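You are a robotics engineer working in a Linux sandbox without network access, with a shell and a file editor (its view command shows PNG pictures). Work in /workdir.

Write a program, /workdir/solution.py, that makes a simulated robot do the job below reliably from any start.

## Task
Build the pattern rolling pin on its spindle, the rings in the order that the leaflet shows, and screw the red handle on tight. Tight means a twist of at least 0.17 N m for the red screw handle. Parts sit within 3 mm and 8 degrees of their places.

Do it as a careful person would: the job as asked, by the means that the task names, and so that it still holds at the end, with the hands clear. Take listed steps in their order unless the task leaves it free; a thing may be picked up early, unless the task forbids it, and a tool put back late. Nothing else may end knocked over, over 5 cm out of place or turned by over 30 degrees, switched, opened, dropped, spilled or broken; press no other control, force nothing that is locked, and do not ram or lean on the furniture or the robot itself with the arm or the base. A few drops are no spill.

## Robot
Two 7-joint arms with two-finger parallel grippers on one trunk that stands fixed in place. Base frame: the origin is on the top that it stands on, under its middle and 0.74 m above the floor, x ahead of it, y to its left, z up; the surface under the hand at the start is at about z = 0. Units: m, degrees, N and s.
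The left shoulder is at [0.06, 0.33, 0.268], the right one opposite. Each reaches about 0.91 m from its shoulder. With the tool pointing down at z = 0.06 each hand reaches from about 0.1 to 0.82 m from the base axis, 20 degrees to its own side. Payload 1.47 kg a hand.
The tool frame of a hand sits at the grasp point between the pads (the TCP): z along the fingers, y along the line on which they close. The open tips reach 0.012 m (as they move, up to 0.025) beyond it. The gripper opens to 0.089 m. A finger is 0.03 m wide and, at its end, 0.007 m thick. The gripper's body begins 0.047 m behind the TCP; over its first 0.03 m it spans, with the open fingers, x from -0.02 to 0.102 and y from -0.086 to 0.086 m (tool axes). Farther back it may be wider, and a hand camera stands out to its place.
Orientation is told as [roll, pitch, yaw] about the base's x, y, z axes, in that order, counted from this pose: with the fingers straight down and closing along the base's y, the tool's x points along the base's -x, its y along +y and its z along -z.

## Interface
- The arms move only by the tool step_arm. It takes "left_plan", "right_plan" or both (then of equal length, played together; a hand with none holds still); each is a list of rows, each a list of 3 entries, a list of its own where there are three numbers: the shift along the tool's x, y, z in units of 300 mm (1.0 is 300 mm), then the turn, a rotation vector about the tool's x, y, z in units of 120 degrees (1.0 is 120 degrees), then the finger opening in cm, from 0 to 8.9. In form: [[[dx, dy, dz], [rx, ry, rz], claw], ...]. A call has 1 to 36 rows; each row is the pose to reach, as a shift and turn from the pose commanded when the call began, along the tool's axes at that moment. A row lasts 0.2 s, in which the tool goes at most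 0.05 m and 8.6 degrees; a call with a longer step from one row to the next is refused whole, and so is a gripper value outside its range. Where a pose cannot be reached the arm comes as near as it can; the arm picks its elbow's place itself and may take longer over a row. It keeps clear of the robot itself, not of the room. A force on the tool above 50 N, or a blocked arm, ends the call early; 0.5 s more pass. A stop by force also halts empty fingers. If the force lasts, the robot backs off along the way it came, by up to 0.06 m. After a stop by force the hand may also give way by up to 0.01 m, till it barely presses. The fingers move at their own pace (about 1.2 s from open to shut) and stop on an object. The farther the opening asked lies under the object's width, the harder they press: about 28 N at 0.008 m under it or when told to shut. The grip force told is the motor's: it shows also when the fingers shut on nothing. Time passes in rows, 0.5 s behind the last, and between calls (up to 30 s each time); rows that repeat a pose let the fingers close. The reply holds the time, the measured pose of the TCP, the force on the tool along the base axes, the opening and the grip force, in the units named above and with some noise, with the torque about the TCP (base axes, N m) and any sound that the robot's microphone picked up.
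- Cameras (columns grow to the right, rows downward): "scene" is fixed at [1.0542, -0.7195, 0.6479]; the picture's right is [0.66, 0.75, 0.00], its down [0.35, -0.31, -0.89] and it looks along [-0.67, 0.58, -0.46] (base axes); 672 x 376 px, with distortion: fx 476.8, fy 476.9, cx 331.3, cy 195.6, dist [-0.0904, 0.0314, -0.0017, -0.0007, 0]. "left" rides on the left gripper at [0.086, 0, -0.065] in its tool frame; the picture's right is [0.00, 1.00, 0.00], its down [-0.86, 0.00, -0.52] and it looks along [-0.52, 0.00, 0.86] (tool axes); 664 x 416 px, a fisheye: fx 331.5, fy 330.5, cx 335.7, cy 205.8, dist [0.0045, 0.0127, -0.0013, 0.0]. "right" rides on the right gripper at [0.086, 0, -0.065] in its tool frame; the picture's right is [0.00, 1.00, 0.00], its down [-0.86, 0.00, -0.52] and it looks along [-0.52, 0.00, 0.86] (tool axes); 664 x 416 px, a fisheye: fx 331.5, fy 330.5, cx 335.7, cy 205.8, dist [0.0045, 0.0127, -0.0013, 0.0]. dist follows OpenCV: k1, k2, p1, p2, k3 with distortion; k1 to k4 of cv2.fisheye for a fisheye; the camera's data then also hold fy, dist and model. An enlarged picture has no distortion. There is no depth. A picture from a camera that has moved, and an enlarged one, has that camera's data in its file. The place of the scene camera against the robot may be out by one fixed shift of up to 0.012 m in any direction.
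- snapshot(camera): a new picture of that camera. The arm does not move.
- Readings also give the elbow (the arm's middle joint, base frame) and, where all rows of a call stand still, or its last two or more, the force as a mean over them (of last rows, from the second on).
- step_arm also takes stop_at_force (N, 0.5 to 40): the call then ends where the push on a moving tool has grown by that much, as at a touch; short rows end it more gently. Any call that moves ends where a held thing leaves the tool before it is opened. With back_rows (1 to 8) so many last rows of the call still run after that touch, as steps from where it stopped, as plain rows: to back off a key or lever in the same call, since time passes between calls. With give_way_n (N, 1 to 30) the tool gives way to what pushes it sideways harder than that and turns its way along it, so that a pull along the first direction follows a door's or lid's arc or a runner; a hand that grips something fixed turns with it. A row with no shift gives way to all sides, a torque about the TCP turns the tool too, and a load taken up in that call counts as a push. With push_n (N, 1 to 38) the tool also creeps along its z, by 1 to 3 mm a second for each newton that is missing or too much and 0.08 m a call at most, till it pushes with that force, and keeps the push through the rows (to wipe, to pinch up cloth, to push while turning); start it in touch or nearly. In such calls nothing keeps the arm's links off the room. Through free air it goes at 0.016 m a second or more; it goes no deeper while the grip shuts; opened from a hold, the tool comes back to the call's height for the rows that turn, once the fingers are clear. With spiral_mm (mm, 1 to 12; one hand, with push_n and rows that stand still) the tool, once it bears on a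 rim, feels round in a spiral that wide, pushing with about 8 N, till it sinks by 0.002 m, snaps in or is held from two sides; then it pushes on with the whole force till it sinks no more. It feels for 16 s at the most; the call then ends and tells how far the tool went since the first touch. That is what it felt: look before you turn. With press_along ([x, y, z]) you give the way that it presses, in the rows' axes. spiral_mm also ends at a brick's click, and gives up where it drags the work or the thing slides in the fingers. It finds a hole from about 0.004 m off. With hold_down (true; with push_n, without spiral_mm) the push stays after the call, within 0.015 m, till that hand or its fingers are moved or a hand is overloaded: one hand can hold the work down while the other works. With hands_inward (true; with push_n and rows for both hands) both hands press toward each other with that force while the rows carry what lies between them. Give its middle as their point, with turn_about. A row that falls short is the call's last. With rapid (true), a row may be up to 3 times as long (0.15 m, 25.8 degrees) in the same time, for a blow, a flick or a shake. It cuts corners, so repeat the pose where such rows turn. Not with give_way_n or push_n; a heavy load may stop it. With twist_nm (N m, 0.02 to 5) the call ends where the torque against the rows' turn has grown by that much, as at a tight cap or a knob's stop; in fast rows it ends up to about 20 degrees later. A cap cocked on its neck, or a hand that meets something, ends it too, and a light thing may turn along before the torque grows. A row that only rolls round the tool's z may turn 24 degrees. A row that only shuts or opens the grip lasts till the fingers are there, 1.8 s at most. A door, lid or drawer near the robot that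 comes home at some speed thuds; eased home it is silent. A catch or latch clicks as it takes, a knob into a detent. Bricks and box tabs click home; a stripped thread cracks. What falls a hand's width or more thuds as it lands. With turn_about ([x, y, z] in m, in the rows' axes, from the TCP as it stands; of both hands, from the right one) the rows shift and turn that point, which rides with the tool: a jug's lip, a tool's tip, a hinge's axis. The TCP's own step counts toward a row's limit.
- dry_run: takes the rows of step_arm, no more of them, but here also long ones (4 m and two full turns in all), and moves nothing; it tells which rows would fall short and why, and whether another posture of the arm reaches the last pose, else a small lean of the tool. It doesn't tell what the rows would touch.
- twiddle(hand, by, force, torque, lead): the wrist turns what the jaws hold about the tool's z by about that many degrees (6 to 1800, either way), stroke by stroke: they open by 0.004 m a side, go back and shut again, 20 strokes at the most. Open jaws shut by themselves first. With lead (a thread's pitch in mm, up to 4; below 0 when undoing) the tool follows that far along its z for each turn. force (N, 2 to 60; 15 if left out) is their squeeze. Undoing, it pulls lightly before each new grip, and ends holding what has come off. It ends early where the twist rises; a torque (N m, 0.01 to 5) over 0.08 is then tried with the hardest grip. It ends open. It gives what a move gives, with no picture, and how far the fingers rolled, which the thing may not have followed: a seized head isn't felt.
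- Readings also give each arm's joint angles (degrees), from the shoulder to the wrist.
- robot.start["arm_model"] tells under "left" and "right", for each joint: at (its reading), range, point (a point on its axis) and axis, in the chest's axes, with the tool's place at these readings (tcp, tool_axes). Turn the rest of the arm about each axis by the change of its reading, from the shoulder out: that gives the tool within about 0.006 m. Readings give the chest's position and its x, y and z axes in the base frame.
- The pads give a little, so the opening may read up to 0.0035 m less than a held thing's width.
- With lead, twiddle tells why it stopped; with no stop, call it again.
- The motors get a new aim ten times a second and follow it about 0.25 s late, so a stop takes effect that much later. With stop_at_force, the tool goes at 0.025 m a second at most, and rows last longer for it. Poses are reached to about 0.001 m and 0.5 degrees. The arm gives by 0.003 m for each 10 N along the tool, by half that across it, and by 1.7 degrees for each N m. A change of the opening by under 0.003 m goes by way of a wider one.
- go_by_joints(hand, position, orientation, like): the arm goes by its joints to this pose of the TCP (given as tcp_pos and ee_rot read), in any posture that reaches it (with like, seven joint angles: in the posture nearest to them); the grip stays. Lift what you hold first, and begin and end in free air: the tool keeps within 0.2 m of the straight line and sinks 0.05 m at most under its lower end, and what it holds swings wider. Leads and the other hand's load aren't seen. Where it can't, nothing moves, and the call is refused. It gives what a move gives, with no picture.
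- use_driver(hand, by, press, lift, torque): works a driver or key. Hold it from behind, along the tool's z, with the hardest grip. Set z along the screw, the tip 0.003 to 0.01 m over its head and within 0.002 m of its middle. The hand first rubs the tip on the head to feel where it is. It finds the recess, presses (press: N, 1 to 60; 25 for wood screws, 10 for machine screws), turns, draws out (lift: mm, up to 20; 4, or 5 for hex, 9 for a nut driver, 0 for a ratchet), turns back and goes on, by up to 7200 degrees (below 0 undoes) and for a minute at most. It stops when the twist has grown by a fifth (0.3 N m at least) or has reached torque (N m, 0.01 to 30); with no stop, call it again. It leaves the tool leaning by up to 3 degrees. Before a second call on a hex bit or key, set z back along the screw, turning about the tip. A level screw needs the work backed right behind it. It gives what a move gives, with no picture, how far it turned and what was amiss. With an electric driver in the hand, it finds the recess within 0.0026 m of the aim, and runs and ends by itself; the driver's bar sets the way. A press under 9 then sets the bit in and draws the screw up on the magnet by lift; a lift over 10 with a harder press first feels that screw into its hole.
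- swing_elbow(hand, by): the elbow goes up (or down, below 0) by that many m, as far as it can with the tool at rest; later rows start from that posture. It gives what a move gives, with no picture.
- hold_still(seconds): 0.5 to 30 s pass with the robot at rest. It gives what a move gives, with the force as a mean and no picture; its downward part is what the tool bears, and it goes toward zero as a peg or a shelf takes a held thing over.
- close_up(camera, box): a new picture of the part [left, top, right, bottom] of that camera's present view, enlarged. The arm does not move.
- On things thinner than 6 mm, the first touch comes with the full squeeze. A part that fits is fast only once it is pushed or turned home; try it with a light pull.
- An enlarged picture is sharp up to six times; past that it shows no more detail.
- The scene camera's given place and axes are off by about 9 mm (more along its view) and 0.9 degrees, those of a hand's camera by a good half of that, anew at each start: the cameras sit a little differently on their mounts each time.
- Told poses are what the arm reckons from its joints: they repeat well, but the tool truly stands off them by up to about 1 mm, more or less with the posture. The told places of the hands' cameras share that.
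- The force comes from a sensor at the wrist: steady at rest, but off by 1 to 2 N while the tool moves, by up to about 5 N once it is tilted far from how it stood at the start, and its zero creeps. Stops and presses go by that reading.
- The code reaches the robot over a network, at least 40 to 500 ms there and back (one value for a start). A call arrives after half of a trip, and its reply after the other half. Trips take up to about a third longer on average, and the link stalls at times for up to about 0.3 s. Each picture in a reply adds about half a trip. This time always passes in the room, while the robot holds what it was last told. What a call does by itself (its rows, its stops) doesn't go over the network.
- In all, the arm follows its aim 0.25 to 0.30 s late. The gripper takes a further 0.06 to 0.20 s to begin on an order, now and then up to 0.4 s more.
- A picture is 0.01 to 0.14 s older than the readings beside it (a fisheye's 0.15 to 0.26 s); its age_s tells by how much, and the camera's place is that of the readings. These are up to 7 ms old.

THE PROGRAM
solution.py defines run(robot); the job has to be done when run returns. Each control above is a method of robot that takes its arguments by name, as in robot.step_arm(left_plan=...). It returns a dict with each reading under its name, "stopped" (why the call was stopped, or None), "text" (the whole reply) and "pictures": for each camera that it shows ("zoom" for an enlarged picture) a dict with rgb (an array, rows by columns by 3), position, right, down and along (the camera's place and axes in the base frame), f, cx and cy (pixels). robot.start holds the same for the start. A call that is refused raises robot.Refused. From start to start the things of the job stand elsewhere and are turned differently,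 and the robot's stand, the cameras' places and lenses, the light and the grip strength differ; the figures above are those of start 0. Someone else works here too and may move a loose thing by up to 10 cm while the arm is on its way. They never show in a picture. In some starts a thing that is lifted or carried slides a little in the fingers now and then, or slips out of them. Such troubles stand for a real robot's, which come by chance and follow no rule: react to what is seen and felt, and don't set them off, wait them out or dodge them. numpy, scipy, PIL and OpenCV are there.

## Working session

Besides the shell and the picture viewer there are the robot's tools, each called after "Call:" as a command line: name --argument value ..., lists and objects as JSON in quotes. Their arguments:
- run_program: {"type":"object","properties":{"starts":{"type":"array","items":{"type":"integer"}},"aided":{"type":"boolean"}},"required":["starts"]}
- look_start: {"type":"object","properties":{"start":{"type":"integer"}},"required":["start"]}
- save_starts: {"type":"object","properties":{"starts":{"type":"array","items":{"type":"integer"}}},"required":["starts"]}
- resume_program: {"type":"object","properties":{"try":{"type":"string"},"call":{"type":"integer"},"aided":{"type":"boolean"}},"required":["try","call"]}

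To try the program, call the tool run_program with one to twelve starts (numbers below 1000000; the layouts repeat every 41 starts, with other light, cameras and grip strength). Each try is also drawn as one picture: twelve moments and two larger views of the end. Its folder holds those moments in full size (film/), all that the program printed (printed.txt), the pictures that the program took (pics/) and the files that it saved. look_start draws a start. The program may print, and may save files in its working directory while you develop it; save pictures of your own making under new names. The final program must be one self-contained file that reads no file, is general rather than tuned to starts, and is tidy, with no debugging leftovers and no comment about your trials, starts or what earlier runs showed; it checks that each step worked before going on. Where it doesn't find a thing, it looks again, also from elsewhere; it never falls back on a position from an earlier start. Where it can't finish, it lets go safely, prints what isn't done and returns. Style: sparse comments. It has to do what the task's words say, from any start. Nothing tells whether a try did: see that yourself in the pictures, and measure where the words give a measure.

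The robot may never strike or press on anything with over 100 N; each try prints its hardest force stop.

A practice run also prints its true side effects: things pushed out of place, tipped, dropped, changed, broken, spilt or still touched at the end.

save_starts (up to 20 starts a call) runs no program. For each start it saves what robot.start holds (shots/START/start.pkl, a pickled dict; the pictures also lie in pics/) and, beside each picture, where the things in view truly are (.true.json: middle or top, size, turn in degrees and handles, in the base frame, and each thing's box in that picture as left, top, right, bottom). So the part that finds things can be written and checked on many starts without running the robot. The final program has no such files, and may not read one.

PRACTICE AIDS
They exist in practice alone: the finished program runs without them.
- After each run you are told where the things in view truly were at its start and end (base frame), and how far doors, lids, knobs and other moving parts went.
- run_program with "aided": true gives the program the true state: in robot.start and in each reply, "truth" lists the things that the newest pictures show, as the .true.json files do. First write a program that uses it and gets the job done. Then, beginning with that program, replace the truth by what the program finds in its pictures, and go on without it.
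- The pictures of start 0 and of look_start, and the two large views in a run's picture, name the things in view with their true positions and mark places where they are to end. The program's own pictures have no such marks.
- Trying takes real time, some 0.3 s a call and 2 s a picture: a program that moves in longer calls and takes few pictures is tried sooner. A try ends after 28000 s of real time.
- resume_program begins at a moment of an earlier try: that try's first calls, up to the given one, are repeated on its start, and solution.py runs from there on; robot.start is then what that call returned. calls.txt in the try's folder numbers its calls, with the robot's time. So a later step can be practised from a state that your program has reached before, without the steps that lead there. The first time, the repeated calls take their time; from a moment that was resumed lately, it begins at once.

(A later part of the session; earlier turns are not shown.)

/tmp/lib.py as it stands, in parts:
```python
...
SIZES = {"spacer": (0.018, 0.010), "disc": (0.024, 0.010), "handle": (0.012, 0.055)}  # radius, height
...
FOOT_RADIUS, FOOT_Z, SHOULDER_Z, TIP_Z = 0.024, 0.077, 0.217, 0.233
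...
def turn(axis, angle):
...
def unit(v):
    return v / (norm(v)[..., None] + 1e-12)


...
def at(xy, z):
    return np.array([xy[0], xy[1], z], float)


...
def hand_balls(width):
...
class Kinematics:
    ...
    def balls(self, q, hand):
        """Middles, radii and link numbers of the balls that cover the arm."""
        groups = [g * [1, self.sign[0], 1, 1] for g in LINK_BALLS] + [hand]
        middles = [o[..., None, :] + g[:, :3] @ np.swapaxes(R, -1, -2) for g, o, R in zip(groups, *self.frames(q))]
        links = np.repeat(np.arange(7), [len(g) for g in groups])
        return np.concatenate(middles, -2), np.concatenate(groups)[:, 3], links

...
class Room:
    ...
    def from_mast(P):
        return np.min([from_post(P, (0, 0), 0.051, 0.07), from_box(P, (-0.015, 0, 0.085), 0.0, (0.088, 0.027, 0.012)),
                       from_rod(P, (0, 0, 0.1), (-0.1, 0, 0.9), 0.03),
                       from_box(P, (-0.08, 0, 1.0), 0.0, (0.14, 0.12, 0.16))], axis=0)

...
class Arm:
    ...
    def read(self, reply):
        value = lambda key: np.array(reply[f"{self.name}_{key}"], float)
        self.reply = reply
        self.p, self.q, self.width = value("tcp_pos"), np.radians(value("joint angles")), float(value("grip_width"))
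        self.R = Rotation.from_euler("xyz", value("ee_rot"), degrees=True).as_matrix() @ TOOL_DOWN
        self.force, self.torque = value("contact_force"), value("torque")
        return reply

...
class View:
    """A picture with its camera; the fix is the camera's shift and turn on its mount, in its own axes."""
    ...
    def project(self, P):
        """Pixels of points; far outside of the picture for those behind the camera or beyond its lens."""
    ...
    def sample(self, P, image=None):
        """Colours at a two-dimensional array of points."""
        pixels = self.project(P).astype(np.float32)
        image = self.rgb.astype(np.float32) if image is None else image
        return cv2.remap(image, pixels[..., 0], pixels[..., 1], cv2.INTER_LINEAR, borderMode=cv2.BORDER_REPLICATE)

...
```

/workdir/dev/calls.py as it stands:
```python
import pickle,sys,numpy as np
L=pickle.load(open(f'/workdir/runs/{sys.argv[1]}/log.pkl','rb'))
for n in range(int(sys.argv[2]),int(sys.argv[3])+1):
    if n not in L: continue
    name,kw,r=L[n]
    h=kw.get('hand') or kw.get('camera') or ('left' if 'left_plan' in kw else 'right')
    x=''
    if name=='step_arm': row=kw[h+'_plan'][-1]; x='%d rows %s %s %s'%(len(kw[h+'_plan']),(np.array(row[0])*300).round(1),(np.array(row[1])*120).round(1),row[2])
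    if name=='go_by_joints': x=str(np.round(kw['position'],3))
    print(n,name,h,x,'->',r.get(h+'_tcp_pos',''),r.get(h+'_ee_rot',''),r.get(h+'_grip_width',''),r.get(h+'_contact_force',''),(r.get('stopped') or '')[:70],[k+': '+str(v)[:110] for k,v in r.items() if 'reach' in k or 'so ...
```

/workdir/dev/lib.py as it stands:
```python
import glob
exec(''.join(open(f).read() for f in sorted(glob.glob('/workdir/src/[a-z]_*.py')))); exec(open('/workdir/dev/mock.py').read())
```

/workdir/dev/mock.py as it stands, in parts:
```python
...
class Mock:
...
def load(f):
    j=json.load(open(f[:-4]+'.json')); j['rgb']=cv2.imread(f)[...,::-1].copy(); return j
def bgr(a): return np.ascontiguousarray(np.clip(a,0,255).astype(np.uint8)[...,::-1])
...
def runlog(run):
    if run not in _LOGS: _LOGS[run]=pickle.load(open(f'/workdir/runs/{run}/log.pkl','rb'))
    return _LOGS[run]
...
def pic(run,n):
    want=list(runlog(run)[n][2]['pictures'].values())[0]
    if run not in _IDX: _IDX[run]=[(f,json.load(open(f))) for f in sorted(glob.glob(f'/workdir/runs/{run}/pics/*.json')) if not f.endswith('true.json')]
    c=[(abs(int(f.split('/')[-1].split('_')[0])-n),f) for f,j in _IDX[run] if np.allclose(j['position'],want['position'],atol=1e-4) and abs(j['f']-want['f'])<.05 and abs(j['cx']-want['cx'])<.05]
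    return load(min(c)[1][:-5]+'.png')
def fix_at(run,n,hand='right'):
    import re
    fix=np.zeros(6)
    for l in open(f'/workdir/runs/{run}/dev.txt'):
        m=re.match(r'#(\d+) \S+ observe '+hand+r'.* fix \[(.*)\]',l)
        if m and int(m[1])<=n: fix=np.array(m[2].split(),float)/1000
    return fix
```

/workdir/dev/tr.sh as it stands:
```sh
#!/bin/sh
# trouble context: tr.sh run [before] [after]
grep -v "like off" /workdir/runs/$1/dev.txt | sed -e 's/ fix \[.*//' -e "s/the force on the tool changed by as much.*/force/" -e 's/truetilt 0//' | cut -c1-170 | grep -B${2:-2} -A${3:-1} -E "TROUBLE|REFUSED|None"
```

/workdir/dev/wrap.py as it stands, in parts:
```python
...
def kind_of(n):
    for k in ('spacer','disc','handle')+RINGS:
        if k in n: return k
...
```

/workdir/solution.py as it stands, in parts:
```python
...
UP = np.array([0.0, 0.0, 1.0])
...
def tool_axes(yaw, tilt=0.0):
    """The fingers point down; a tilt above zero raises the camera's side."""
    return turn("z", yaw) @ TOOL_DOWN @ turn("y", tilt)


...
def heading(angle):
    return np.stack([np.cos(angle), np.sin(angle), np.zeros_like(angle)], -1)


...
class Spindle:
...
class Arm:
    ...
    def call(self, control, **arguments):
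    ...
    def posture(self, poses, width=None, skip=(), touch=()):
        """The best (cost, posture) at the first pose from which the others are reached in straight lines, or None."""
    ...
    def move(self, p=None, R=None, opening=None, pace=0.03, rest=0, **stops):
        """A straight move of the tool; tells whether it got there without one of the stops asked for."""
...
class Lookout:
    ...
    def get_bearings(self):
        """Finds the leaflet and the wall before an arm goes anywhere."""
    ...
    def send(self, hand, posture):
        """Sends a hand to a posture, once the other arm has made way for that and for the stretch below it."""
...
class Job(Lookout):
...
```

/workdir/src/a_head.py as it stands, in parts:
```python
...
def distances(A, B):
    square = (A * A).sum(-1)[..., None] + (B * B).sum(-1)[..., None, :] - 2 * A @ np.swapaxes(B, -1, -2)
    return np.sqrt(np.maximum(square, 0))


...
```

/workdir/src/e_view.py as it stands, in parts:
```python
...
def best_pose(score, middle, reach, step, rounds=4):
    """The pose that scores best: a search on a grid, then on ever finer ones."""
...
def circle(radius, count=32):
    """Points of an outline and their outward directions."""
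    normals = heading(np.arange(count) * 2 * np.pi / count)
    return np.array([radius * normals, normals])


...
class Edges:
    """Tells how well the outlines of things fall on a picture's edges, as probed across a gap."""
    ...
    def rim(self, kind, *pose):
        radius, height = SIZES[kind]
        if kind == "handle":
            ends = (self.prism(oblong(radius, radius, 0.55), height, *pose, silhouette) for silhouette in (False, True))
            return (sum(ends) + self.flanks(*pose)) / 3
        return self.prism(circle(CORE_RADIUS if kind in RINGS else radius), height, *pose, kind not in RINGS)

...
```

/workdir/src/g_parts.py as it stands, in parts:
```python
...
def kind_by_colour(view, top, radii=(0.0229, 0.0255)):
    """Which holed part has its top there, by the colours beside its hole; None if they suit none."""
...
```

```bash
cd /workdir; grep -v "like off" runs/020_start24/dev.txt | sed -e 's/ fix \[.*//' | cut -c1-160 | grep -E "stack|lowered|GRASP|TROUBLE|hold" | sed -n '9,30p'; echo; dev/tr.sh 020_start28 2 1 | cut -c1-230| head -30; echo; dev/tr.sh 020_start34 2 0 | head -24
```

```text
#80 102s stack spacer ('0.0937', 'err [ 2.4 -1.7 -1.3] yaw -1.0 truetilt 0')
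#80 102s GRASP right yellow [ 0.1758 -0.2543] cost 3.9 [168.   0.] 0.0 [ 82. -27. -35. 166. 156. -40. -99.]
#100 130s hold yellow moved [-1.2  0.5 -1.3] [-0.  -0.   3.6] err [ 2.3 -0.7 -0.6] yaw -0.7 truetilt 0
#102 136s lowered to 0.1681 level 0.1045 [0.2312 0.0481]
#105 139s stack yellow ('0.1035', 'err [ 2.  -1.2 -1.5] yaw -0.0 truetilt 0')
#105 139s GRASP right spacer [ 0.3876 -0.0981] cost 0.4 [305.   0.] 0.0 [ 39.   1.  -3. 142.   0.  37. -90.]
#117 156s offer TROUBLE it slipped out of the fingers
#117 156s thread TROUBLE it slipped out of the fingers
#119 158s stack spacer None
#119 158s GRASP right spacer [0.1953 0.1862] cost 1.3 [46.  0.] 0.0 [  47.   26.   31.  112.  -18.   47. -138.]
#133 177s hold spacer moved [-1.7  0.   1.3] [0.  0.  1.1] err [ 3.3 -2.6 -1.2] yaw -1.4 truetilt 0
#135 183s lowered to 0.1625 level 0.1225 [0.2313 0.0481]
#138 186s stack spacer None
#138 186s GRASP right spacer [0.1759 0.3744] cost 2.8 [320.  30.] 0.0 [ 67.  50.  10.  73.  27.  49. -84.]
#164 226s GRASP right spacer [0.17 0.19] cost 1.1 [410.   0.] 0.0 [  46.   26.   35.  112.  -20.   47. -138.]
#176 242s hold spacer moved [-1.7 -0.3  0.7] [ 0. -0.  1.] err [ 2.7 -1.8 -0.8] yaw -2.1 truetilt 1
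#178 249s lowered to 0.1633 level 0.1225 [0.2313 0.0481]
#184 255s stack spacer ('0.1280', 'err [ 3.1 -0.5  5. ] yaw -0.0 truetilt 0')
#186 256s stack spacer ('0.1280', 'err [ 3.5 -1.5  5. ] yaw -0.0 truetilt 0')
#188 258s stack spacer ('0.1280', 'err [ 3.5 -1.1  5. ] yaw -0.0 truetilt 0')
#190 259s stack spacer ('0.1280', 'err [ 3.6 -1.2  5. ] yaw -0.0 truetilt 0')
#192 260s stack spacer ('0.1280', 'err [ 3.8 -1.1  5. ] yaw -0.0 truetilt 0')

#132 171s observe right [ 0.05 -0.2   0.08] seen 2 known 7 worst 1.6 red
#134 174s    step_arm {'right hand out of reach, approached as far as the arm can': "row 4 (row 4: the arm would meet the robot's body; short by 0.008 m and 0.0 degrees)"
#134 174s grasp TROUBLE the right arm falls short
#135 175s GRASP right red [ 0.0477 -0.2044] cost 3.8 [146.   0.] 0.0 [144. -30. -33. 168. 155. -41. -12.]
#139 178s observe right [ 0.05 -0.2   0.08] seen 2 known 7 worst 1.5 red
#141 181s    step_arm {'right hand out of reach, approached as far as the arm can': "row 4 (row 4: the arm would meet the robot's body; short by 0.01 m and 0.0 degrees)"}
#141 181s grasp TROUBLE the right arm falls short
#142 182s GRASP right red [ 0.0475 -0.2046] cost 3.9 [47.  0.] 0.0 [138. -28. -29. 167. 159. -39.  81.]
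#148 190s observe right [ 0.05 -0.2   0.08] seen 1 known 7 worst 1.8 red
#150 194s    step_arm {'right hand out of reach, approached as far as the arm can': "row 7 (row 7: the arm would meet the robot's body; short by 0.006 m and 0.0 degrees)"
#150 194s grasp TROUBLE the right arm falls short
#151 195s GRASP right red [ 0.0473 -0.2044] cost 3.7 [47.  0.] 0.0 [144. -30. -33. 168. 156. -41.  87.]
#155 198s observe right [ 0.05 -0.2   0.08] seen 1 known 7 worst 1.9 red
#157 202s    step_arm {'right hand out of reach, approached as far as the arm can': "row 7 (row 7: the arm would meet the robot's body; short by 0.006 m and 0.0 degrees)"
#157 202s grasp TROUBLE the right arm falls short
#158 203s GRASP right red [ 0.0471 -0.2043] cost 3.8 [46.  0.] 0.0 [149. -32. -35. 168. 153. -42.  93.]
#162 206s observe right [ 0.05 -0.2   0.08] seen 1 known 7 worst 2.0 red
#164 210s    step_arm {'right hand out of reach, approached as far as the arm can': "row 7 (row 7: the arm would meet the robot's body; short by 0.006 m and 0.0 degrees)"
#164 210s grasp TROUBLE the right arm falls short
#165 211s GRASP right red [ 0.0471 -0.2042] cost 3.9 [326.   0.] 0.0 [137. -28. -28. 167. 160. -39. 162.]
#171 219s observe right [ 0.05 -0.2   0.08] seen 2 known 7 worst 2.0 red
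#173 222s    step_arm {'right hand out of reach, approached as far as the arm can': "row 4 (row 4: the arm would meet the robot's body; short by 0.009 m and 0.0 degrees)"
#173 222s grasp TROUBLE the right arm falls short
#174 223s GRASP right red [ 0.0471 -0.2042] cost 4.0 [328.   0.] 0.0 [143. -29. -32. 168. 156. -40. 165.]
#178 226s observe right [ 0.05 -0.2   0.08] seen 2 known 7 worst 2.1 red
#180 229s    step_arm {'right hand out of reach, approached as far as the arm can': "row 4 (row 4: the arm would meet the robot's body; short by 0.011 m and 0.0 degrees)"
#180 229s grasp TROUBLE the right arm falls short
#181 230s GRASP right red [ 0.047  -0.2042] cost 4.2 [330.   0.] 0.0 [120. -24. -17. 166. 169. -37. 144.]
#182 232s REFUSED go_by_joints it found no way there; nothing moved [120. -24. -17. 166. 169. -37. 144.]
#183 233s REFUSED go_by_joints it found no way there; nothing moved [120. -24. -17. 166. 169. -37. 144.]

#116 205s GRASP right red [ 0.1111 -0.1723] cost 3.6 [128.   0.] 0.0 [132. -24. -46. 161. 153. -39. -18.]
#124 219s observe right [ 0.11 -0.17  0.08] seen 1 known 7 worst 1.4 red
#130 232s REFUSED go_by_joints it found no way there; nothing moved [ 98. -16. -16. 126.  79.   6. -21.]
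--
#193 355s GRASP left spacer [0.0955 0.4258] cost 3.9 [25. 30.] 0.0 [  -1.  -59.  -52.  172.  -41.   92. -165.]
#195 360s park right [ 39. -24. -44. 100.   0. 120. -42.]
#198 367s REFUSED go_by_joints it found no way there; nothing moved [  -1.  -59.  -52.  172.  -41.   92. -165.]
#199 369s REFUSED go_by_joints it found no way there; nothing moved [  -1.  -59.  -52.  172.  -41.   92. -165.]
#200 371s REFUSED go_by_joints it found no way there; nothing moved [  -1.  -59.  -52.  172.  -41.   92. -165.]
#200 371s REFUSED go_by_joints it found no way there; nothing moved [  -1.  -59.  -52.  172.  -41.   92. -165.]
#201 374s REFUSED go_by_joints it found no way there; nothing moved [  -1.  -59.  -52.  172.  -41.   92. -165.]
#201 374s REFUSED go_by_joints it found no way there; nothing moved [   1.  -59.  -51.  170.  -40.   94. -165.]
#201 374s REFUSED go_by_joints it found no way there; nothing moved [  -1.  -59.  -52.  172.  -41.   92. -165.]
#201 374s REFUSED go_by_joints it found no way there; nothing moved [   1.  -59.  -51.  170.  -40.   94. -165.]
#202 377s REFUSED go_by_joints it found no way there; nothing moved [   1.  -59.  -51.  170.  -40.   94. -165.]
#202 377s grasp TROUBLE the left arm cannot get there
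#202 377s GRASP left spacer [0.0955 0.4258] cost 3.9 [375.  30.] 0.0 [  10.  -70.  -59.  173.  -47.  103. -162.]
#202 377s REFUSED go_by_joints it found no way there; nothing moved [  10.  -70.  -59.  173.  -47.  103. -162.]
#202 377s REFUSED go_by_joints it found no way there; nothing moved [   6.  -65.  -54.  171.  -44.   99. -163.]
#202 377s REFUSED go_by_joints it found no way there; nothing moved [   4.  -62.  -52.  170.  -42.   97. -164.]
#202 377s REFUSED go_by_joints it found no way there; nothing moved [  10.  -70.  -59.  173.  -47.  103. -162.]
#202 377s REFUSED go_by_joints it found no way there; nothing moved [   6.  -65.  -54.  171.  -44.   99. -163.]
#202 377s REFUSED go_by_joints it found no way there; nothing moved [   4.  -62.  -52.  170.  -42.   97. -164.]
#202 377s REFUSED go_by_joints it found no way there; nothing moved [  10.  -70.  -59.  173.  -47.  103. -162.]
```

```bash
cd /workdir && cat > /tmp/t.py <<'E'
exec(open('dev/lib.py').read())
def pairs(kin,q,w=0.07):
    P,r,l=kin.balls(q,hand_balls(w)); D=distances(P,P)-r[:,None]-r
    o={(a,b):D[l==a][:,l==b].min() for a in range(7) for b in range(a+2,7) if (a,b) not in((0,2),(4,6),(3,5),(1,3),(2,4))}
    o['mast',0]=(Room.from_mast(P)-r)[l>0].min()
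    return o
for d in sorted(glob.glob('runs/01[4-9]*')+glob.glob('runs/02*')):
    run=d[5:]
    if not glob.glob(d+'/log.pkl'): continue
    L=runlog(run); s=int(run.split('start')[1]); M=Mock(s%41); K={h:Kinematics(M.start['arm_model'][h],M.start['chest position']) for h in('left','right')}
    for n,(name,kw,r) in L.items():
        for k,v in r.items():
            if 'out of reach' in k:
                h=k.split()[0]; q=np.radians(r[h+'_joint angles']); o=pairs(K[h],q,r[h+'_grip_width'])
                print(run,n,h,np.degrees(q).round(),np.round(r[h+'_tcp_pos'],3),[(k,round(float(v)*1000)) for k,v in sorted(o.items(),key=lambda x:x[1])[:3]],v.split(': ')[1][:40])
M=Mock(34); K=Kinematics(M.start['arm_model']['left'],M.start['chest position']); print(np.degrees(K.limits).round().tolist())
for q in ([-1,-59,-52,172,-41,92,-165],[10,-70,-59,173,-47,103,-162]):
    o=pairs(K,np.radians(q)); print([(k,round(float(v)*1000)) for k,v in sorted(o.items(),key=lambda x:x[1])[:3]])
E
python3 /tmp/t.py; grep REFUSED runs/020_start30/dev.txt | cut -d' ' -f4- | sort | uniq -c | sort -rn | head -12; grep "GRASP left" runs/020_start30/dev.txt runs/020_start34/dev.txt | cut -c1-150
```

```text
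014_start10 52 right [ 70.  18.   3. 100.  -1.  62.  -0.] [0.228 0.202 0.192] [(('mast', 0), 135), ((3, 6), 191), ((0, 3), 211)] the arm would meet the other arm; short 
014_start10 53 right [ 70.  18.   3. 100.  -1.  62.  -0.] [0.228 0.202 0.192] [(('mast', 0), 135), ((3, 6), 191), ((0, 3), 211)] the arm would meet the other arm; short 
014_start10 54 right [ 70.  18.   3. 100.  -1.  62.  -0.] [0.228 0.202 0.192] [(('mast', 0), 135), ((3, 6), 191), ((0, 3), 211)] the arm would meet the other arm; short 
014_start10 55 right [ 70.  18.   3. 100.  -1.  62.  -0.] [0.228 0.202 0.192] [(('mast', 0), 135), ((3, 6), 191), ((0, 3), 211)] the arm would meet the other arm; short 
014_start10 56 right [ 70.  18.   3. 100.  -1.  62.  -0.] [0.228 0.202 0.192] [(('mast', 0), 135), ((3, 6), 191), ((0, 3), 211)] the arm would meet the other arm; short 
014_start10 57 right [ 70.  18.   3. 100.  -1.  62.  -0.] [0.228 0.202 0.192] [(('mast', 0), 135), ((3, 6), 191), ((0, 3), 211)] the arm would meet the other arm; short 
014_start10 58 right [ 70.  18.   3. 100.  -1.  62.  -0.] [0.228 0.202 0.192] [(('mast', 0), 135), ((3, 6), 191), ((0, 3), 211)] the arm would meet the other arm; short 
014_start10 59 right [ 70.  18.   3. 100.  -1.  62.  -0.] [0.228 0.202 0.192] [(('mast', 0), 135), ((3, 6), 191), ((0, 3), 211)] the arm would meet the other arm; short 
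014_start10 60 right [ 70.  18.   3. 100.  -1.  62.  -0.] [0.228 0.202 0.192] [(('mast', 0), 135), ((3, 6), 191), ((0, 3), 211)] the arm would meet the other arm; short 
014_start10 61 right [ 70.  18.   3. 100.  -1.  62.  -0.] [0.228 0.202 0.192] [(('mast', 0), 135), ((3, 6), 191), ((0, 3), 211)] the arm would meet the other arm; short 
014_start10 62 right [ 70.  18.   3. 100.  -1.  62.  -0.] [0.228 0.202 0.192] [(('mast', 0), 135), ((3, 6), 191), ((0, 3), 211)] the arm would meet the other arm; short 
014_start10 63 right [ 70.  18.   3. 100.  -1.  62.  -0.] [0.228 0.202 0.192] [(('mast', 0), 135), ((3, 6), 191), ((0, 3), 211)] the arm would meet the other arm; short 
014_start10 64 right [ 70.  18.   3. 100.  -1.  62.  -0.] [0.228 0.202 0.192] [(('mast', 0), 135), ((3, 6), 191), ((0, 3), 211)] the arm would meet the other arm; short 
018_start10 276 right [  86.   12.    6.  130.   15.   47. -135.] [0.01  0.091 0.066] [(('mast', 0), 3), ((1, 4), 173), ((3, 6), 182)] the arm would meet the robot's body; sho
020_start28 134 right [133. -20. -27. 168. 162. -31. -21.] [ 0.048 -0.205  0.056] [((0, 6), 23), ((0, 5), 34), (('mast', 0), 73)] the arm would meet the robot's body; sho
020_start28 141 right [143. -23. -34. 169. 156. -33. -15.] [ 0.048 -0.204  0.059] [((0, 6), 20), ((0, 5), 34), (('mast', 0), 78)] the arm would meet the robot's body; sho
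020_start28 150 right [136. -12. -31. 169. 163. -22.  74.] [ 0.048 -0.205  0.029] [((0, 6), 23), ((0, 5), 33), (('mast', 0), 72)] the arm would meet the robot's body; sho
020_start28 157 right [143. -13. -36. 169. 160. -23.  79.] [ 0.047 -0.204  0.03 ] [((0, 6), 23), ((0, 5), 35), (('mast', 0), 72)] the arm would meet the robot's body; sho
020_start28 164 right [148. -14. -39. 169. 157. -24.  86.] [ 0.047 -0.204  0.03 ] [((0, 6), 21), ((0, 5), 35), (('mast', 0), 76)] the arm would meet the robot's body; sho
020_start28 173 right [131. -20. -26. 168. 163. -31. 156.] [ 0.048 -0.204  0.058] [((0, 6), 22), ((0, 5), 34), (('mast', 0), 72)] the arm would meet the robot's body; sho
020_start28 180 right [137. -22. -30. 168. 160. -32. 159.] [ 0.048 -0.204  0.059] [((0, 6), 19), ((0, 5), 34), (('mast', 0), 75)] the arm would meet the robot's body; sho
020_start28 201 right [158. -24. -44. 171. 147. -31. 106.] [ 0.047 -0.204  0.045] [((0, 6), 17), ((0, 5), 34), ((0, 4), 65)] the arm would meet the robot's body; sho
020_start28 210 right [150. -26. -37. 170. 152. -34.  -8.] [ 0.047 -0.205  0.06 ] [((0, 6), 19), ((0, 5), 33), ((0, 4), 74)] the arm would meet the robot's body; sho
[[-175.0, 175.0], [-116.0, 118.0], [-175.0, 175.0], [-3.0, 181.0], [-175.0, 175.0], [-95.0, 178.0], [-175.0, 175.0]]
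[((0, 6), 12), ((1, 4), 74), ((0, 5), 78)]
[((0, 6), 3), ((0, 5), 64), ((1, 4), 71)]
      9 go_by_joints it found no way there; nothing moved [-118.   36. -164.  172.    1.   72.  162.]
      8 go_by_joints it found no way there; nothing moved [ 52. -39.  28. 172.   8.  72. 156.]
      8 go_by_joints it found no way there; nothing moved [ 40. -44.  43. 172.  17.  74. 147.]
      7 go_by_joints it found no way there; nothing moved [-140.   44. -137.  172.   17.   74.  147.]
      7 go_by_joints it found no way there; nothing moved [ 58. -35.  16. 172.   2.  72. 165.]
      5 go_by_joints it found no way there; nothing moved [-128.   39. -152.  172.    8.   72.  156.]
      3 go_by_joints it found no way there; nothing moved [-146.   62. -150.  147.    3.  110.  126.]
      2 go_by_joints it found no way there; nothing moved [-131.   40. -149.  171.    9.   74.  154.]
      2 go_by_joints it found no way there; nothing moved [-130.   40. -150.  171.    9.   74.  154.]
      1 go_by_joints it found no way there; nothing moved [-142.   46. -136.  170.   18.   77.  145.]
      1 go_by_joints it found no way there; nothing moved [-142.   45. -136.  171.   18.   76.  146.]
      1 go_by_joints it found no way there; nothing moved [ 56. -35.  17. 171.   3.  73. 164.]
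runs/020_start30/dev.txt:#41 44s GRASP left brown [0.115 0.233] cost 2.8 [278.  30.] 0.0 [ 58. -35.  16. 172.   2.  72. 165.]
runs/020_start30/dev.txt:#243 361s GRASP left spacer [0.4686 0.3214] cost 0.6 [329.   0.] 0.0 [  3.   2.  -2. 141.   0.  37. 150.]
runs/020_start30/dev.txt:#285 429s GRASP left brown [0.1144 0.2332] cost 2.8 [270.  30.] 0.0 [ 52. -39.  28. 172.   8.  72. 156.]
runs/020_start30/dev.txt:#295 445s GRASP left brown [0.1144 0.2332] cost 2.8 [270.  30.] 0.0 [ 40. -44.  43. 172.  17.  74. 147.]
runs/020_start30/dev.txt:#301 454s GRASP left brown [0.1144 0.2332] cost 3.5 [270.  30.] 0.0 [-118.   36. -164.  172.    1.   72.  162.]
runs/020_start30/dev.txt:#318 482s GRASP left brown [0.1144 0.2332] cost 2.9 [270.  30.] 0.0 [-128.   39. -152.  172.    8.   72.  156.]
runs/020_start30/dev.txt:#320 486s GRASP left brown [0.1144 0.2332] cost 3.1 [270.  30.] 0.0 [-140.   44. -137.  172.   17.   74.  147.]
runs/020_start30/dev.txt:#325 495s GRASP left brown [0.1144 0.2332] cost 3.2 [260.  30.] 0.0 [-142.   53. -127.  172.   24.   77.  135.]
runs/020_start34/dev.txt:#193 355s GRASP left spacer [0.0955 0.4258] cost 3.9 [25. 30.] 0.0 [  -1.  -59.  -52.  172.  -41.   92. -165.]
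runs/020_start34/dev.txt:#202 377s GRASP left spacer [0.0955 0.4258] cost 3.9 [375.  30.] 0.0 [  10.  -70.  -59.  173.  -47.  103. -162.]
runs/020_start34/dev.txt:#202 377s GRASP left spacer [0.0955 0.4258] cost 4.2 [115.  30.] 0.0 [ -53.  -58.  -52.  175.  -25.   80. -132.]
runs/020_start34/dev.txt:#209 397s GRASP left spacer [0.0955 0.4258] cost 4.1 [115.  30.] 0.0 [ -46.  -67.  -62.  174.  -33.   85. -123.]
runs/020_start34/dev.txt:#214 410s GRASP left spacer [0.0955 0.4258] cost 4.4 [115.  30.] 0.0 [ -40.  -78.  -70.  172.  -41.   93. -114.]
runs/020_start34/dev.txt:#219 425s GRASP left spacer [0.0955 0.4258] cost 4.5 [115.  30.] 0.0 [  42.   59. -128.  172.   41.   93.  165.]
runs/020_start34/dev.txt:#229 449s GRASP left spacer [0.0955 0.4258] cost 4.0 [125.  30.] 0.0 [  30.   70. -121.  173.   48.  103.  162.]
runs/020_start34/dev.txt:#229 449s GRASP left spacer [0.0955 0.4258] cost 4.2 [25. 30.] 0.0 [  94.   58. -128.  175.   25.   80.  132.]
runs/020_start34/dev.txt:#236 471s GRASP left spacer [0.0955 0.4258] cost 4.1 [25. 30.] 0.0 [  84.   71. -115.  173.   36.   88.  120.]
runs/020_start34/dev.txt:#236 471s GRASP left spacer [0.0955 0.4258] cost 4.6 [115.  30.] 0.0 [  28.   79. -114.  170.   50.  110.  150.]
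runs/020_start34/dev.txt:#243 492s GRASP left spacer [0.0955 0.4258] cost 4.8 [25. 30.] 0.0 [  79.   83. -108.  172.   43.   96.  111.]
runs/020_start34/dev.txt:#249 505s GRASP left spacer [0.0955 0.4258] cost 5.0 [375.  30.] 0.0 [ 68. -15. -99. 157. 154. -55.   9.]
```

```bash
cd /workdir && cat > /tmp/cal.py <<'E'
def run(robot):
    import pickle
    job=Job(robot); job.get_bearings(); room=job.room
    sp=[t for t in robot.start['truth'] if 'spindle' in t['name']][0]
    room.spindle=Spindle(sp['centre'],np.radians(sp['yaw']))
    rng=np.random.default_rng(1); out=[]
    for hand,N in ((job.hands[1],75),(job.hands[0],35)):
        base=hand.kin.shoulder*[1,1,0]; k=0
        while k<N:
            az=np.radians(rng.uniform(-100,100)); z=rng.choice([rng.uniform(.045,.1),rng.uniform(.045,.3)],p=[.7,.3])
            R=tool_axes(rng.uniform(0,2*np.pi),np.radians(rng.uniform(-35,55)))
            if -R[:,2]@heading(az)<-0.15: continue
            p=base+rng.uniform(.17,.21)*heading(az)+z*UP; w=rng.choice([.054,.073,.042])
            f=hand.posture([(p,R)],width=w,skip=(hand.other,))
            if not f: continue
            k+=1
            try:
                job.focus=p[:2]; job.send(hand,f[1]); hand.move(opening=w)
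                shift=(-0.17*heading(az))@R
                rows=[[(shift*s/.3).tolist(),[0,0,0],w*100] for s in np.arange(1,13)/12]
                r=hand.call('step_arm',**{hand.name+'_plan':rows})
                why=[v for k_,v in r.items() if 'out of reach' in k_]
                out.append((hand.name,f[1],hand.q,hand.width,why,r['stopped']))
                hand.move(p,R)
            except Trouble as t: print(k,t)
    pickle.dump(out,open('cal.pkl','wb'))
E
cat src/[a-z]_*.py /tmp/cal.py > solution.py
```

```text
(no output)
```

Call:
run_program --starts '[0]' --aided true

```text
start 0: the program ran to its end; ended at 1537 s after 944 calls; force stops 0; side effects: pressed on back wall with the arm or base; picture: runs/021_start0/film.png
truly, at the start (base frame, m): green leaf ring middle [0.349, -0.172, 0.009], turned 146.0 degrees; white spacer middle [0.331, 0.157, 0.005], turned 89.0 degrees; yellow dot ring middle [0.491, 0.014, 0.009], turned -90.0 degrees; white spacer middle [0.517, -0.164, 0.005], turned -156.0 degrees; red diamond ring middle [0.652, 0.073, 0.009], turned 160.0 degrees; white spacer middle [0.294, 0.073, 0.005], turned -77.0 degrees; blue stripe ring middle [0.254, -0.303, 0.009], turned -106.0 degrees; white spacer middle [0.665, -0.054, 0.005], turned -64.0 degrees; brown cross ring middle [0.227, -0.138, 0.009], turned -100.0 degrees; wooden end disc middle [0.377, 0.059, 0.005], turned -117.0 degrees; red screw handle middle [0.561, 0.018, 0.028], turned -75.0 degrees; square spindle middle [0.4, -0.07, 0.123], turned 0.0 degrees; pin leaflet middle [0.607, 0.266, 0.133], turned -4.0 degrees
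truly, at the end (base frame, m): green leaf ring middle [0.349, -0.172, 0.009], turned 146.0 degrees; white spacer middle [0.331, 0.157, 0.005], turned 89.0 degrees; yellow dot ring middle [0.491, 0.014, 0.009], turned -90.0 degrees; white spacer middle [0.517, -0.164, 0.005], turned -156.0 degrees; red diamond ring middle [0.652, 0.073, 0.009], turned 160.0 degrees; white spacer middle [0.294, 0.073, 0.005], turned -77.0 degrees; blue stripe ring middle [0.257, -0.333, 0.009], turned -87.0 degrees; white spacer middle [0.665, -0.054, 0.005], turned -64.0 degrees; brown cross ring middle [0.227, -0.138, 0.009], turned -100.0 degrees; wooden end disc middle [0.377, 0.059, 0.005], turned -117.0 degrees; red screw handle middle [0.561, 0.018, 0.028], turned -75.0 degrees; pin leaflet middle [0.607, 0.266, 0.133], turned -4.0 degrees; square spindle middle [0.4, -0.07, 0.123], turned 0.0 degrees
5 stopped in row 1 (left hand): the arm was blocked (forearm on something outside); the commanded pose is now the measured one
11 the left arm cannot get there
15 the left arm cannot get there
18 there is no free way for the left arm
22 stopped in row 1 (left hand): the arm was blocked (forearm on something outside); the commanded pose is now the measured one
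32 there is no free way for the left arm
34 stopped in row 1 (left hand): the arm was blocked (forearm on something outside); the commanded pose is now the measured one
35 the left arm cannot get there
```

```bash
cd /workdir && cat > /tmp/t.py <<'E'
exec(open('dev/lib.py').read())
D=pickle.load(open('runs/021_start0/cal.pkl','rb')); M=Mock(0)
K={h:Kinematics(M.start['arm_model'][h],M.start['chest position']) for h in('left','right')}
rows=[]
for h,q0,q,w,why,st in D:
    if st or not why or 'body' not in why[0]: print(h,'other:',(why or [''])[0][:60],(st or '')[:70]); continue
    kin=K[h]; P,r,l=kin.balls(q,hand_balls(w)); Dm=distances(P,P)-r[:,None]-r
    o={(a,b):Dm[l==a][:,l==b].min() for a in range(3) for b in range(4,7) if (a,b)!=(2,4)}
    o['mast']=(Room.from_mast(P)-r)[l>0].min()
    i,j=np.unravel_index(Dm[l==0][:,l==6].argmin(),((l==0).sum(),(l==6).sum()))
    i5,j5=np.unravel_index(Dm[l==0][:,l==5].argmin(),((l==0).sum(),(l==5).sum()))
    rows.append((round(o[0,6]*1000),round(o[0,5]*1000),round(o[0,4]*1000),round(min(o[1,4],o[1,5],o[1,6])*1000),round(o['mast']*1000),h[0],'z%.2f'%P[l==6][j][2],hand_balls(w)[j].round(3).tolist(),'z5 %.2f'%P[l==5][j5][2],j5,np.degrees(q[3]).round()))
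for r in sorted(rows): print(*r)
E
python3 /tmp/t.py > /tmp/o.txt; grep -c other /tmp/o.txt; grep other /tmp/o.txt | sed 's/row [0-9]*//g' | cut -c1-75| sort | uniq -c | sort -rn | head -5; grep -v other /tmp/o.txt
```

```text
15
      9 left other:  stopped in  (left hand): the arm was blocked (forearm on somet
      3 left other:  (: the arm would meet the robot's body; short by  stopped in  
      2 right other:  (: joint 2, 4 at its end (1 is at the shoulder);  
      1 right other:  (: joint 4, 7 at its end (1 is at the shoulder);  
2 28 56 73 167 r z0.15 [-0.051, 0.012, -0.083, 0.019] z5 0.28 3 172.0
4 22 106 3 42 l z0.16 [-0.051, 0.012, -0.083, 0.019] z5 0.25 4 166.0
5 42 62 47 135 r z0.18 [-0.051, -0.012, -0.083, 0.019] z5 0.35 0 181.0
6 30 76 82 212 r z0.20 [-0.051, 0.012, -0.108, 0.019] z5 0.24 5 169.0
6 43 50 47 64 r z0.18 [-0.051, 0.012, -0.083, 0.019] z5 0.34 0 181.0
6 101 85 88 158 r z0.20 [0.092, 0.0, -0.077, 0.022] z5 0.20 5 167.0
7 25 75 78 187 r z0.19 [-0.051, 0.012, -0.108, 0.019] z5 0.27 4 170.0
7 31 78 81 86 r z0.19 [-0.051, 0.012, -0.108, 0.019] z5 0.26 4 170.0
7 90 138 28 -7 r z0.30 [0.0, -0.064, -0.05, 0.016] z5 0.39 5 161.0
7 92 144 12 175 l z0.31 [0.092, 0.0, -0.077, 0.022] z5 0.29 5 156.0
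7 93 108 80 159 r z0.18 [0.092, 0.0, -0.077, 0.022] z5 0.20 5 170.0
8 31 40 67 115 r z0.16 [-0.051, -0.012, -0.108, 0.019] z5 0.20 5 174.0
8 42 65 47 195 r z0.14 [-0.051, -0.012, -0.083, 0.019] z5 0.30 0 181.0
8 91 74 17 56 r z0.21 [0.092, 0.0, -0.077, 0.022] z5 0.21 5 167.0
9 56 133 19 162 l z0.17 [0.092, 0.0, -0.077, 0.022] z5 0.27 4 158.0
10 74 89 28 124 r z0.23 [0.092, 0.0, -0.077, 0.022] z5 0.25 5 173.0
10 91 156 21 192 r z0.24 [0.012, 0.025, 0.019, 0.004] z5 0.39 5 156.0
11 82 70 34 82 r z0.21 [0.092, 0.0, -0.077, 0.022] z5 0.34 0 169.0
12 22 122 10 166 l z0.29 [0.0, -0.048, -0.155, 0.013] z5 0.28 5 165.0
12 24 71 79 161 r z0.18 [-0.051, 0.012, -0.083, 0.019] z5 0.28 4 170.0
12 41 65 46 187 r z0.19 [0.092, 0.0, -0.077, 0.022] z5 0.34 0 181.0
13 68 59 23 78 l z0.16 [0.092, 0.0, -0.077, 0.022] z5 0.30 0 172.0
14 42 64 47 196 r z0.16 [0.092, 0.0, -0.077, 0.022] z5 0.32 0 181.0
14 57 68 56 110 r z0.17 [0.092, 0.0, -0.077, 0.022] z5 0.33 0 178.0
14 58 90 41 110 r z0.20 [0.0, 0.052, -0.03, 0.018] z5 0.31 5 172.0
14 59 59 40 175 l z0.19 [0.092, 0.0, -0.077, 0.022] z5 0.34 0 175.0
14 88 150 15 -10 r z0.26 [0.007, 0.028, 0.007, 0.009] z5 0.41 5 158.0
15 51 73 52 87 r z0.10 [0.0, -0.064, -0.05, 0.016] z5 0.31 0 179.0
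15 59 93 54 44 l z0.12 [0.0, 0.065, -0.051, 0.016] z5 0.24 4 162.0
16 23 105 3 95 r z0.23 [0.0, 0.048, -0.155, 0.013] z5 0.26 4 167.0
16 51 56 52 129 r z0.18 [0.092, 0.0, -0.077, 0.022] z5 0.34 0 179.0
16 80 122 60 92 r z0.20 [0.0, -0.052, -0.03, 0.018] z5 0.30 5 166.0
16 118 168 96 189 r z0.18 [0.012, -0.031, 0.018, 0.004] z5 0.27 5 154.0
17 23 61 72 201 r z0.21 [0.0, 0.048, -0.155, 0.013] z5 0.27 3 172.0
17 24 64 74 120 r z0.11 [0.0, 0.055, -0.046, 0.016] z5 0.28 3 172.0
17 39 34 8 117 r z0.21 [0.092, 0.0, -0.077, 0.022] z5 0.37 0 181.0
17 52 143 41 117 l z0.14 [0.0, -0.049, -0.045, 0.016] z5 0.24 5 161.0
17 79 60 21 118 r z0.17 [0.092, 0.0, -0.077, 0.022] z5 0.30 0 169.0
18 15 94 1 185 l z0.15 [-0.051, 0.012, -0.108, 0.019] z5 0.26 3 170.0
18 52 33 53 109 r z0.12 [0.0, -0.064, -0.05, 0.016] z5 0.31 0 179.0
18 71 175 13 19 l z0.30 [0.092, 0.0, -0.077, 0.022] z5 0.35 5 149.0
19 18 102 1 145 l z0.24 [0.0, 0.048, -0.155, 0.013] z5 0.27 4 167.0
19 33 61 75 124 r z0.20 [0.0, 0.048, -0.155, 0.013] z5 0.26 3 171.0
19 38 116 39 139 l z0.11 [0.0, -0.049, -0.045, 0.016] z5 0.23 4 168.0
19 41 66 46 115 r z0.13 [0.0, 0.055, -0.046, 0.016] z5 0.34 0 181.0
19 73 68 30 40 r z0.19 [0.0, -0.064, -0.05, 0.016] z5 0.28 5 174.0
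20 54 132 78 170 r z0.14 [0.0, 0.064, -0.05, 0.016] z5 0.23 5 164.0
20 72 67 27 124 r z0.18 [0.092, 0.0, -0.077, 0.022] z5 0.31 0 171.0
20 76 86 67 158 r z0.06 [-0.012, -0.04, 0.014, 0.004] z5 0.32 0 174.0
20 85 122 53 114 r z0.15 [-0.012, 0.025, 0.019, 0.004] z5 0.29 5 165.0
20 108 128 88 154 r z0.21 [0.092, 0.0, -0.077, 0.022] z5 0.20 5 165.0
20 123 178 52 89 r z0.29 [0.007, -0.028, 0.007, 0.009] z5 0.44 5 151.0
21 42 62 47 183 r z0.19 [0.0, 0.064, -0.05, 0.016] z5 0.38 0 181.0
21 47 67 46 149 r z0.21 [0.0, 0.049, -0.045, 0.016] z5 0.31 5 177.0
21 48 130 12 162 l z0.18 [0.092, 0.0, -0.077, 0.022] z5 0.24 5 159.0
21 59 74 57 194 r z0.11 [0.0, 0.055, -0.046, 0.016] z5 0.32 0 178.0
22 21 103 3 182 r z0.12 [0.0, -0.064, -0.05, 0.016] z5 0.25 4 167.0
22 41 66 46 154 r z0.11 [0.0, -0.055, -0.046, 0.016] z5 0.32 0 181.0
22 42 65 47 105 r z0.07 [0.0, -0.043, -0.026, 0.018] z5 0.28 0 181.0
22 50 50 51 129 r z0.16 [-0.051, 0.012, -0.083, 0.019] z5 0.32 0 180.0
22 51 59 50 178 r z0.19 [0.092, 0.0, -0.077, 0.022] z5 0.34 0 179.0
22 85 114 52 90 r z0.15 [0.012, 0.031, 0.018, 0.004] z5 0.28 5 164.0
23 51 80 89 187 r z0.11 [0.0, -0.055, -0.046, 0.016] z5 0.21 5 167.0
23 52 30 49 69 r z0.15 [0.0, -0.064, -0.05, 0.016] z5 0.34 0 179.0
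23 56 60 55 117 r z0.17 [-0.051, 0.012, -0.083, 0.019] z5 0.33 0 178.0
23 64 72 57 172 l z0.22 [-0.051, 0.012, -0.083, 0.019] z5 0.27 5 176.0
23 103 82 82 123 r z0.18 [0.092, 0.0, -0.077, 0.022] z5 0.30 0 169.0
24 88 96 50 165 l z0.12 [0.007, -0.028, 0.007, 0.009] z5 0.23 5 168.0
25 44 85 89 127 r z0.14 [0.0, 0.055, -0.046, 0.016] z5 0.27 4 167.0
26 91 94 79 178 r z0.08 [0.0, -0.037, -0.025, 0.018] z5 0.15 5 170.0
26 120 125 104 183 r z0.06 [0.012, 0.04, 0.014, 0.004] z5 0.16 5 162.0
26 135 203 81 190 r z0.28 [0.012, -0.04, 0.014, 0.004] z5 0.37 5 144.0
28 57 95 95 209 r z0.12 [0.0, -0.055, -0.046, 0.016] z5 0.23 5 165.0
28 99 107 70 185 r z0.12 [0.0, 0.052, -0.03, 0.018] z5 0.31 0 168.0
29 41 64 46 189 r z0.07 [0.0, 0.043, -0.026, 0.018] z5 0.30 0 181.0
29 42 59 42 186 l z0.14 [0.0, 0.049, -0.045, 0.016] z5 0.34 0 180.0
29 50 85 90 221 r z0.13 [0.0, 0.055, -0.046, 0.016] z5 0.26 4 167.0
29 53 35 43 163 r z0.13 [0.0, -0.049, -0.045, 0.016] z5 0.33 0 179.0
29 84 74 64 178 r z0.07 [0.007, -0.043, 0.002, 0.009] z5 0.31 0 173.0
30 69 63 62 151 r z0.07 [-0.012, 0.04, 0.014, 0.004] z5 0.33 0 176.0
32 64 53 51 170 r z0.09 [0.0, -0.043, -0.026, 0.018] z5 0.31 0 177.0
32 89 86 31 130 r z0.08 [0.012, 0.025, 0.019, 0.004] z5 0.31 0 167.0
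33 74 68 63 142 l z0.05 [-0.012, -0.041, 0.013, 0.004] z5 0.31 0 174.0
34 140 155 119 170 r z0.05 [0.012, 0.04, 0.014, 0.004] z5 0.14 5 156.0
35 130 135 111 119 r z0.08 [0.012, 0.025, 0.019, 0.004] z5 0.19 5 159.0
35 139 146 125 80 r z0.08 [0.012, -0.025, 0.019, 0.004] z5 0.18 5 154.0
36 108 112 86 192 r z0.07 [0.012, -0.025, 0.019, 0.004] z5 0.19 5 168.0
39 74 87 46 188 l z0.08 [0.0, -0.049, -0.045, 0.016] z5 0.27 0 172.0
44 48 16 50 7 r z0.14 [0.0, 0.049, -0.045, 0.016] z5 0.35 0 180.0
72 74 17 60 76 r z0.11 [0.0, -0.049, -0.045, 0.016] z5 0.32 0 175.0
```

```bash
cd /workdir && cat > /tmp/t2.py <<'E'
exec(open('dev/lib.py').read())
D=pickle.load(open('runs/021_start0/cal.pkl','rb')); M=Mock(0)
K={h:Kinematics(M.start['arm_model'][h],M.start['chest position']) for h in('left','right')}
for h,q0,q,w,why,st in D:
    if st:
        o=[]
        for x in (q0,q):
            P,r,l=K[h].balls(x,hand_balls(w)); i=(P[:,1]+r).argmax(); o+=[round(P[i,1]+r[i],3),l[i]]
        print(o,np.degrees(q0).round(),np.degrees(q).round())
E
python3 /tmp/t2.py; grep -h "spindle \[" runs/014_start0/dev.txt
```

```text
[np.float64(0.419), np.int64(3), np.float64(0.491), np.int64(3)] [  2. -85.  34. 168.  40.  92. -63.] [ 15. -77.  25. 169.  30.  83. -51.]
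[np.float64(0.438), np.int64(3), np.float64(0.481), np.int64(3)] [  14.  -42.   36.  169.   34.   63. -165.] [  20.  -58.   31.  177.   33.   73. -165.]
[np.float64(0.43), np.int64(3), np.float64(0.491), np.int64(3)] [  6. -76.  40. 174.  26.  69.  48.] [ 17. -85.  34. 178.  19.  77.  55.]
[np.float64(0.427), np.int64(3), np.float64(0.48), np.int64(3)] [ -1. -42.  19. 139.  24. 109.  24.] [ 16. -40.   7. 140.  20. 105.  33.]
[np.float64(0.43), np.int64(3), np.float64(0.48), np.int64(3)] [ 27. -28.  36. 168.  -0.  54. -42.] [ 39. -40.  34. 176.   8.  60. -42.]
[np.float64(0.446), np.int64(2), np.float64(0.482), np.int64(2)] [ 25. -47.  58. 166.  -2.  72. 120.] [ 36. -53.  57. 168.   4.  79. 121.]
[np.float64(0.428), np.int64(3), np.float64(0.476), np.int64(3)] [  3. -44.  26. 175.  16.  51. 117.] [ 15. -41.  10. 175.   1.  50. 127.]
[np.float64(0.428), np.int64(3), np.float64(0.478), np.int64(3)] [  -0.  -66.   19.  162.   17.   82. -156.] [  10.  -63.   11.  163.   10.   80. -147.]
[np.float64(0.437), np.int64(3), np.float64(0.491), np.int64(3)] [  9. -69.  39. 157.  36. 106.   0.] [ 22. -60.  31. 158.  30.  98.  12.]
[np.float64(0.436), np.int64(2), np.float64(0.493), np.int64(3)] [ 35. -28.  41. 172.  14.  46. -39.] [ 86. -26. -22. 174. -24.  50. -12.]
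[np.float64(0.416), np.int64(2), np.float64(0.494), np.int64(3)] [ 60. -11.   7. 158. -14.  61. -18.] [ 65. -32.  11. 174.  -6.  65. -19.]
[np.float64(0.431), np.int64(3), np.float64(0.491), np.int64(3)] [   6.  -84.   39.  164.   38.   96. -135.] [  18.  -76.   32.  165.   30.   87. -124.]
#32 36s spindle [ 0.3995 -0.0706] 0.3 right (array([-0.0028,  1.    ,  0.    ]), np.float64(0.4820345653343792))
```

```bash
cd /workdir && python3 dev/calls.py 020_start24 133 139 | cut -c1-170; cat > /tmp/t.py <<'E'
exec(open('dev/lib.py').read())
run='020_start24'; out=[]
for n in (138,80,119):
    v=View(pic(run,n),fix_at(run,n)); sp=Spindle((0.2313,0.0481),np.pi/2)
    print(n,[(kind_of(t['name']),t['centre']) for t in runlog(run)[n][2]['truth'] if t['centre'][2]>.05 and kind_of(t['name'])])
    seat=.1225 if n>100 else .0945
    im=bgr(v.rgb)
    for kind,lo,hi in (('spacer',seat-.002,seat+.002),('spacer',seat,TIP_Z),('yellow',.1025,.1065)):
        half=SIZES[kind][1]/2; middle=at(sp.xy,(lo+hi)/2+half)
        rough, fine = Edges(v, middle, 0.001), Edges(v, middle, 0.0004)
        pose = best_pose(lambda P: rough.rim(kind, P[:, :3], turn("z", P[:, 3])), [*middle, sp.yaw],(0.001, 0.001, (hi - lo) / 2, 0), (0.001, 0.001, 0.0015, 0.1), 2)[0]
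        pose, score = best_pose(lambda P: fine.rim(kind, P[:, :3], turn("z", P[:, 3])), pose,(0.001, 0.001, 0.002, 0), (0.00025, 0.00025, 0.0005, 0.02), 2)
        top=pose[:3]+half*UP
        away = circle(1)[1]; away = away[away @ unit((top - v.eye) * [1, 1, 0]) > -0.2]
        print(' ',kind,pose,round(score,2),kind_by_colour(v,top,[.0229]),[np.median(v.sample(top + r * away), 0).round() for r in (0.0135, 0.0198,.0229)])
        if hi-lo<.01 and kind=='spacer':
            for u in v.project(top+circle(.018)[0]): cv2.circle(im,tuple(u.astype(int)),2,(255,0,255),-1)
    out.append(cv2.resize(im,(int(im.shape[1]*450/im.shape[0]),450)))
cv2.imwrite('pics/m.png',np.hstack(out))
E
python3 /tmp/t.py
```

```text
133 close_up right  ->      
134 step_arm right 1 rows [ 1.7 -0.  21.7] [-0.  -0.  -1.1] 2.4 -> [0.2295, 0.0488, 0.2664] [0.1, 0.0, -29.0] 0.0355 [-0.2, 0.4, 0.1]  
135 step_arm right 10 rows [ 0.1  0.1 76. ] [0. 0. 0.] 2.4 -> [0.2297, 0.0488, 0.1895] [0.0, 0.0, -29.0] 0.0355 [0.0, 0.1, 0.2]  
136 step_arm right 2 rows [0. 0. 0.] [0. 0. 0.] 5.35 -> [0.2297, 0.0487, 0.1895] [0.0, 0.0, -29.0] 0.0532 [0.0, 0.1, 0.2]  
137 step_arm right 4 rows [ -0.2  -0.2 -93. ] [0. 0. 0.] 5.35 -> [0.2288, 0.049, 0.2832] [0.0, 0.0, -29.0] 0.0532 [0.1, 0.1, -0.2]  
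138 close_up right  ->      
139 go_by_joints left [0.092 0.658 0.563] -> [0.0918, 0.6574, 0.5638] [-3.1, 1.3, 120.9] 0.0887 [-0.3, -0.2, 0.0]  
138 [('green', [0.23, 0.05, 0.086]), ('spacer', [0.23, 0.05, 0.128]), ('yellow', [0.23, 0.05, 0.114]), ('spacer', [0.23, 0.05, 0.1])]
  spacer [0.2339 0.0468 0.1308 1.5708] 0.48 disc [array([135., 131., 116.], dtype=float32), array([120., 124., 111.], dtype=float32), array([116., 137., 120.], dtype=float32)]
  spacer [0.233  0.0473 0.1338 1.5708] 0.46 disc [array([135., 130., 117.], dtype=float32), array([116., 128., 112.], dtype=float32), array([117., 142., 120.], dtype=float32)]
  yellow [0.2322 0.048  0.1133 1.5708] 0.72 yellow [array([165., 155., 143.], dtype=float32), array([143., 131., 116.], dtype=float32), array([154., 126.,  29.], dtype=float32)]
80 [('green', [0.23, 0.05, 0.086]), ('spacer', [0.23, 0.05, 0.1])]
  spacer [0.2325 0.0483 0.0985 1.5708] 0.53 spacer [array([152., 135., 116.], dtype=float32), array([ 77., 104.,  53.], dtype=float32), array([103., 125., 108.], dtype=float32)]
  spacer [0.2321 0.0486 0.1096 1.5708] 0.45 spacer [array([173., 160., 148.], dtype=float32), array([105., 128., 108.], dtype=float32), array([105., 129., 110.], dtype=float32)]
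  yellow [0.2303 0.0476 0.1137 1.5708] 0.31 spacer [array([141., 129., 110.], dtype=float32), array([103., 127., 109.], dtype=float32), array([111., 131., 110.], dtype=float32)]
119 [('green', [0.23, 0.05, 0.086]), ('yellow', [0.23, 0.05, 0.114]), ('spacer', [0.23, 0.05, 0.1])]
  spacer [0.229  0.0464 0.1275 1.5708] 0.4 yellow [array([151., 118.,  86.], dtype=float32), array([172., 128.,  92.], dtype=float32), array([144., 128.,  54.], dtype=float32)]
  spacer [0.2286 0.0465 0.1283 1.5708] 0.38 yellow [array([151., 118.,  85.], dtype=float32), array([173., 130.,  92.], dtype=float32), array([145., 133.,  45.], dtype=float32)]
  yellow [0.2318 0.0493 0.112  1.5708] 0.79 yellow [array([151., 117.,  85.], dtype=float32), array([162., 124.,  92.], dtype=float32), array([192., 130.,  29.], dtype=float32)]
```

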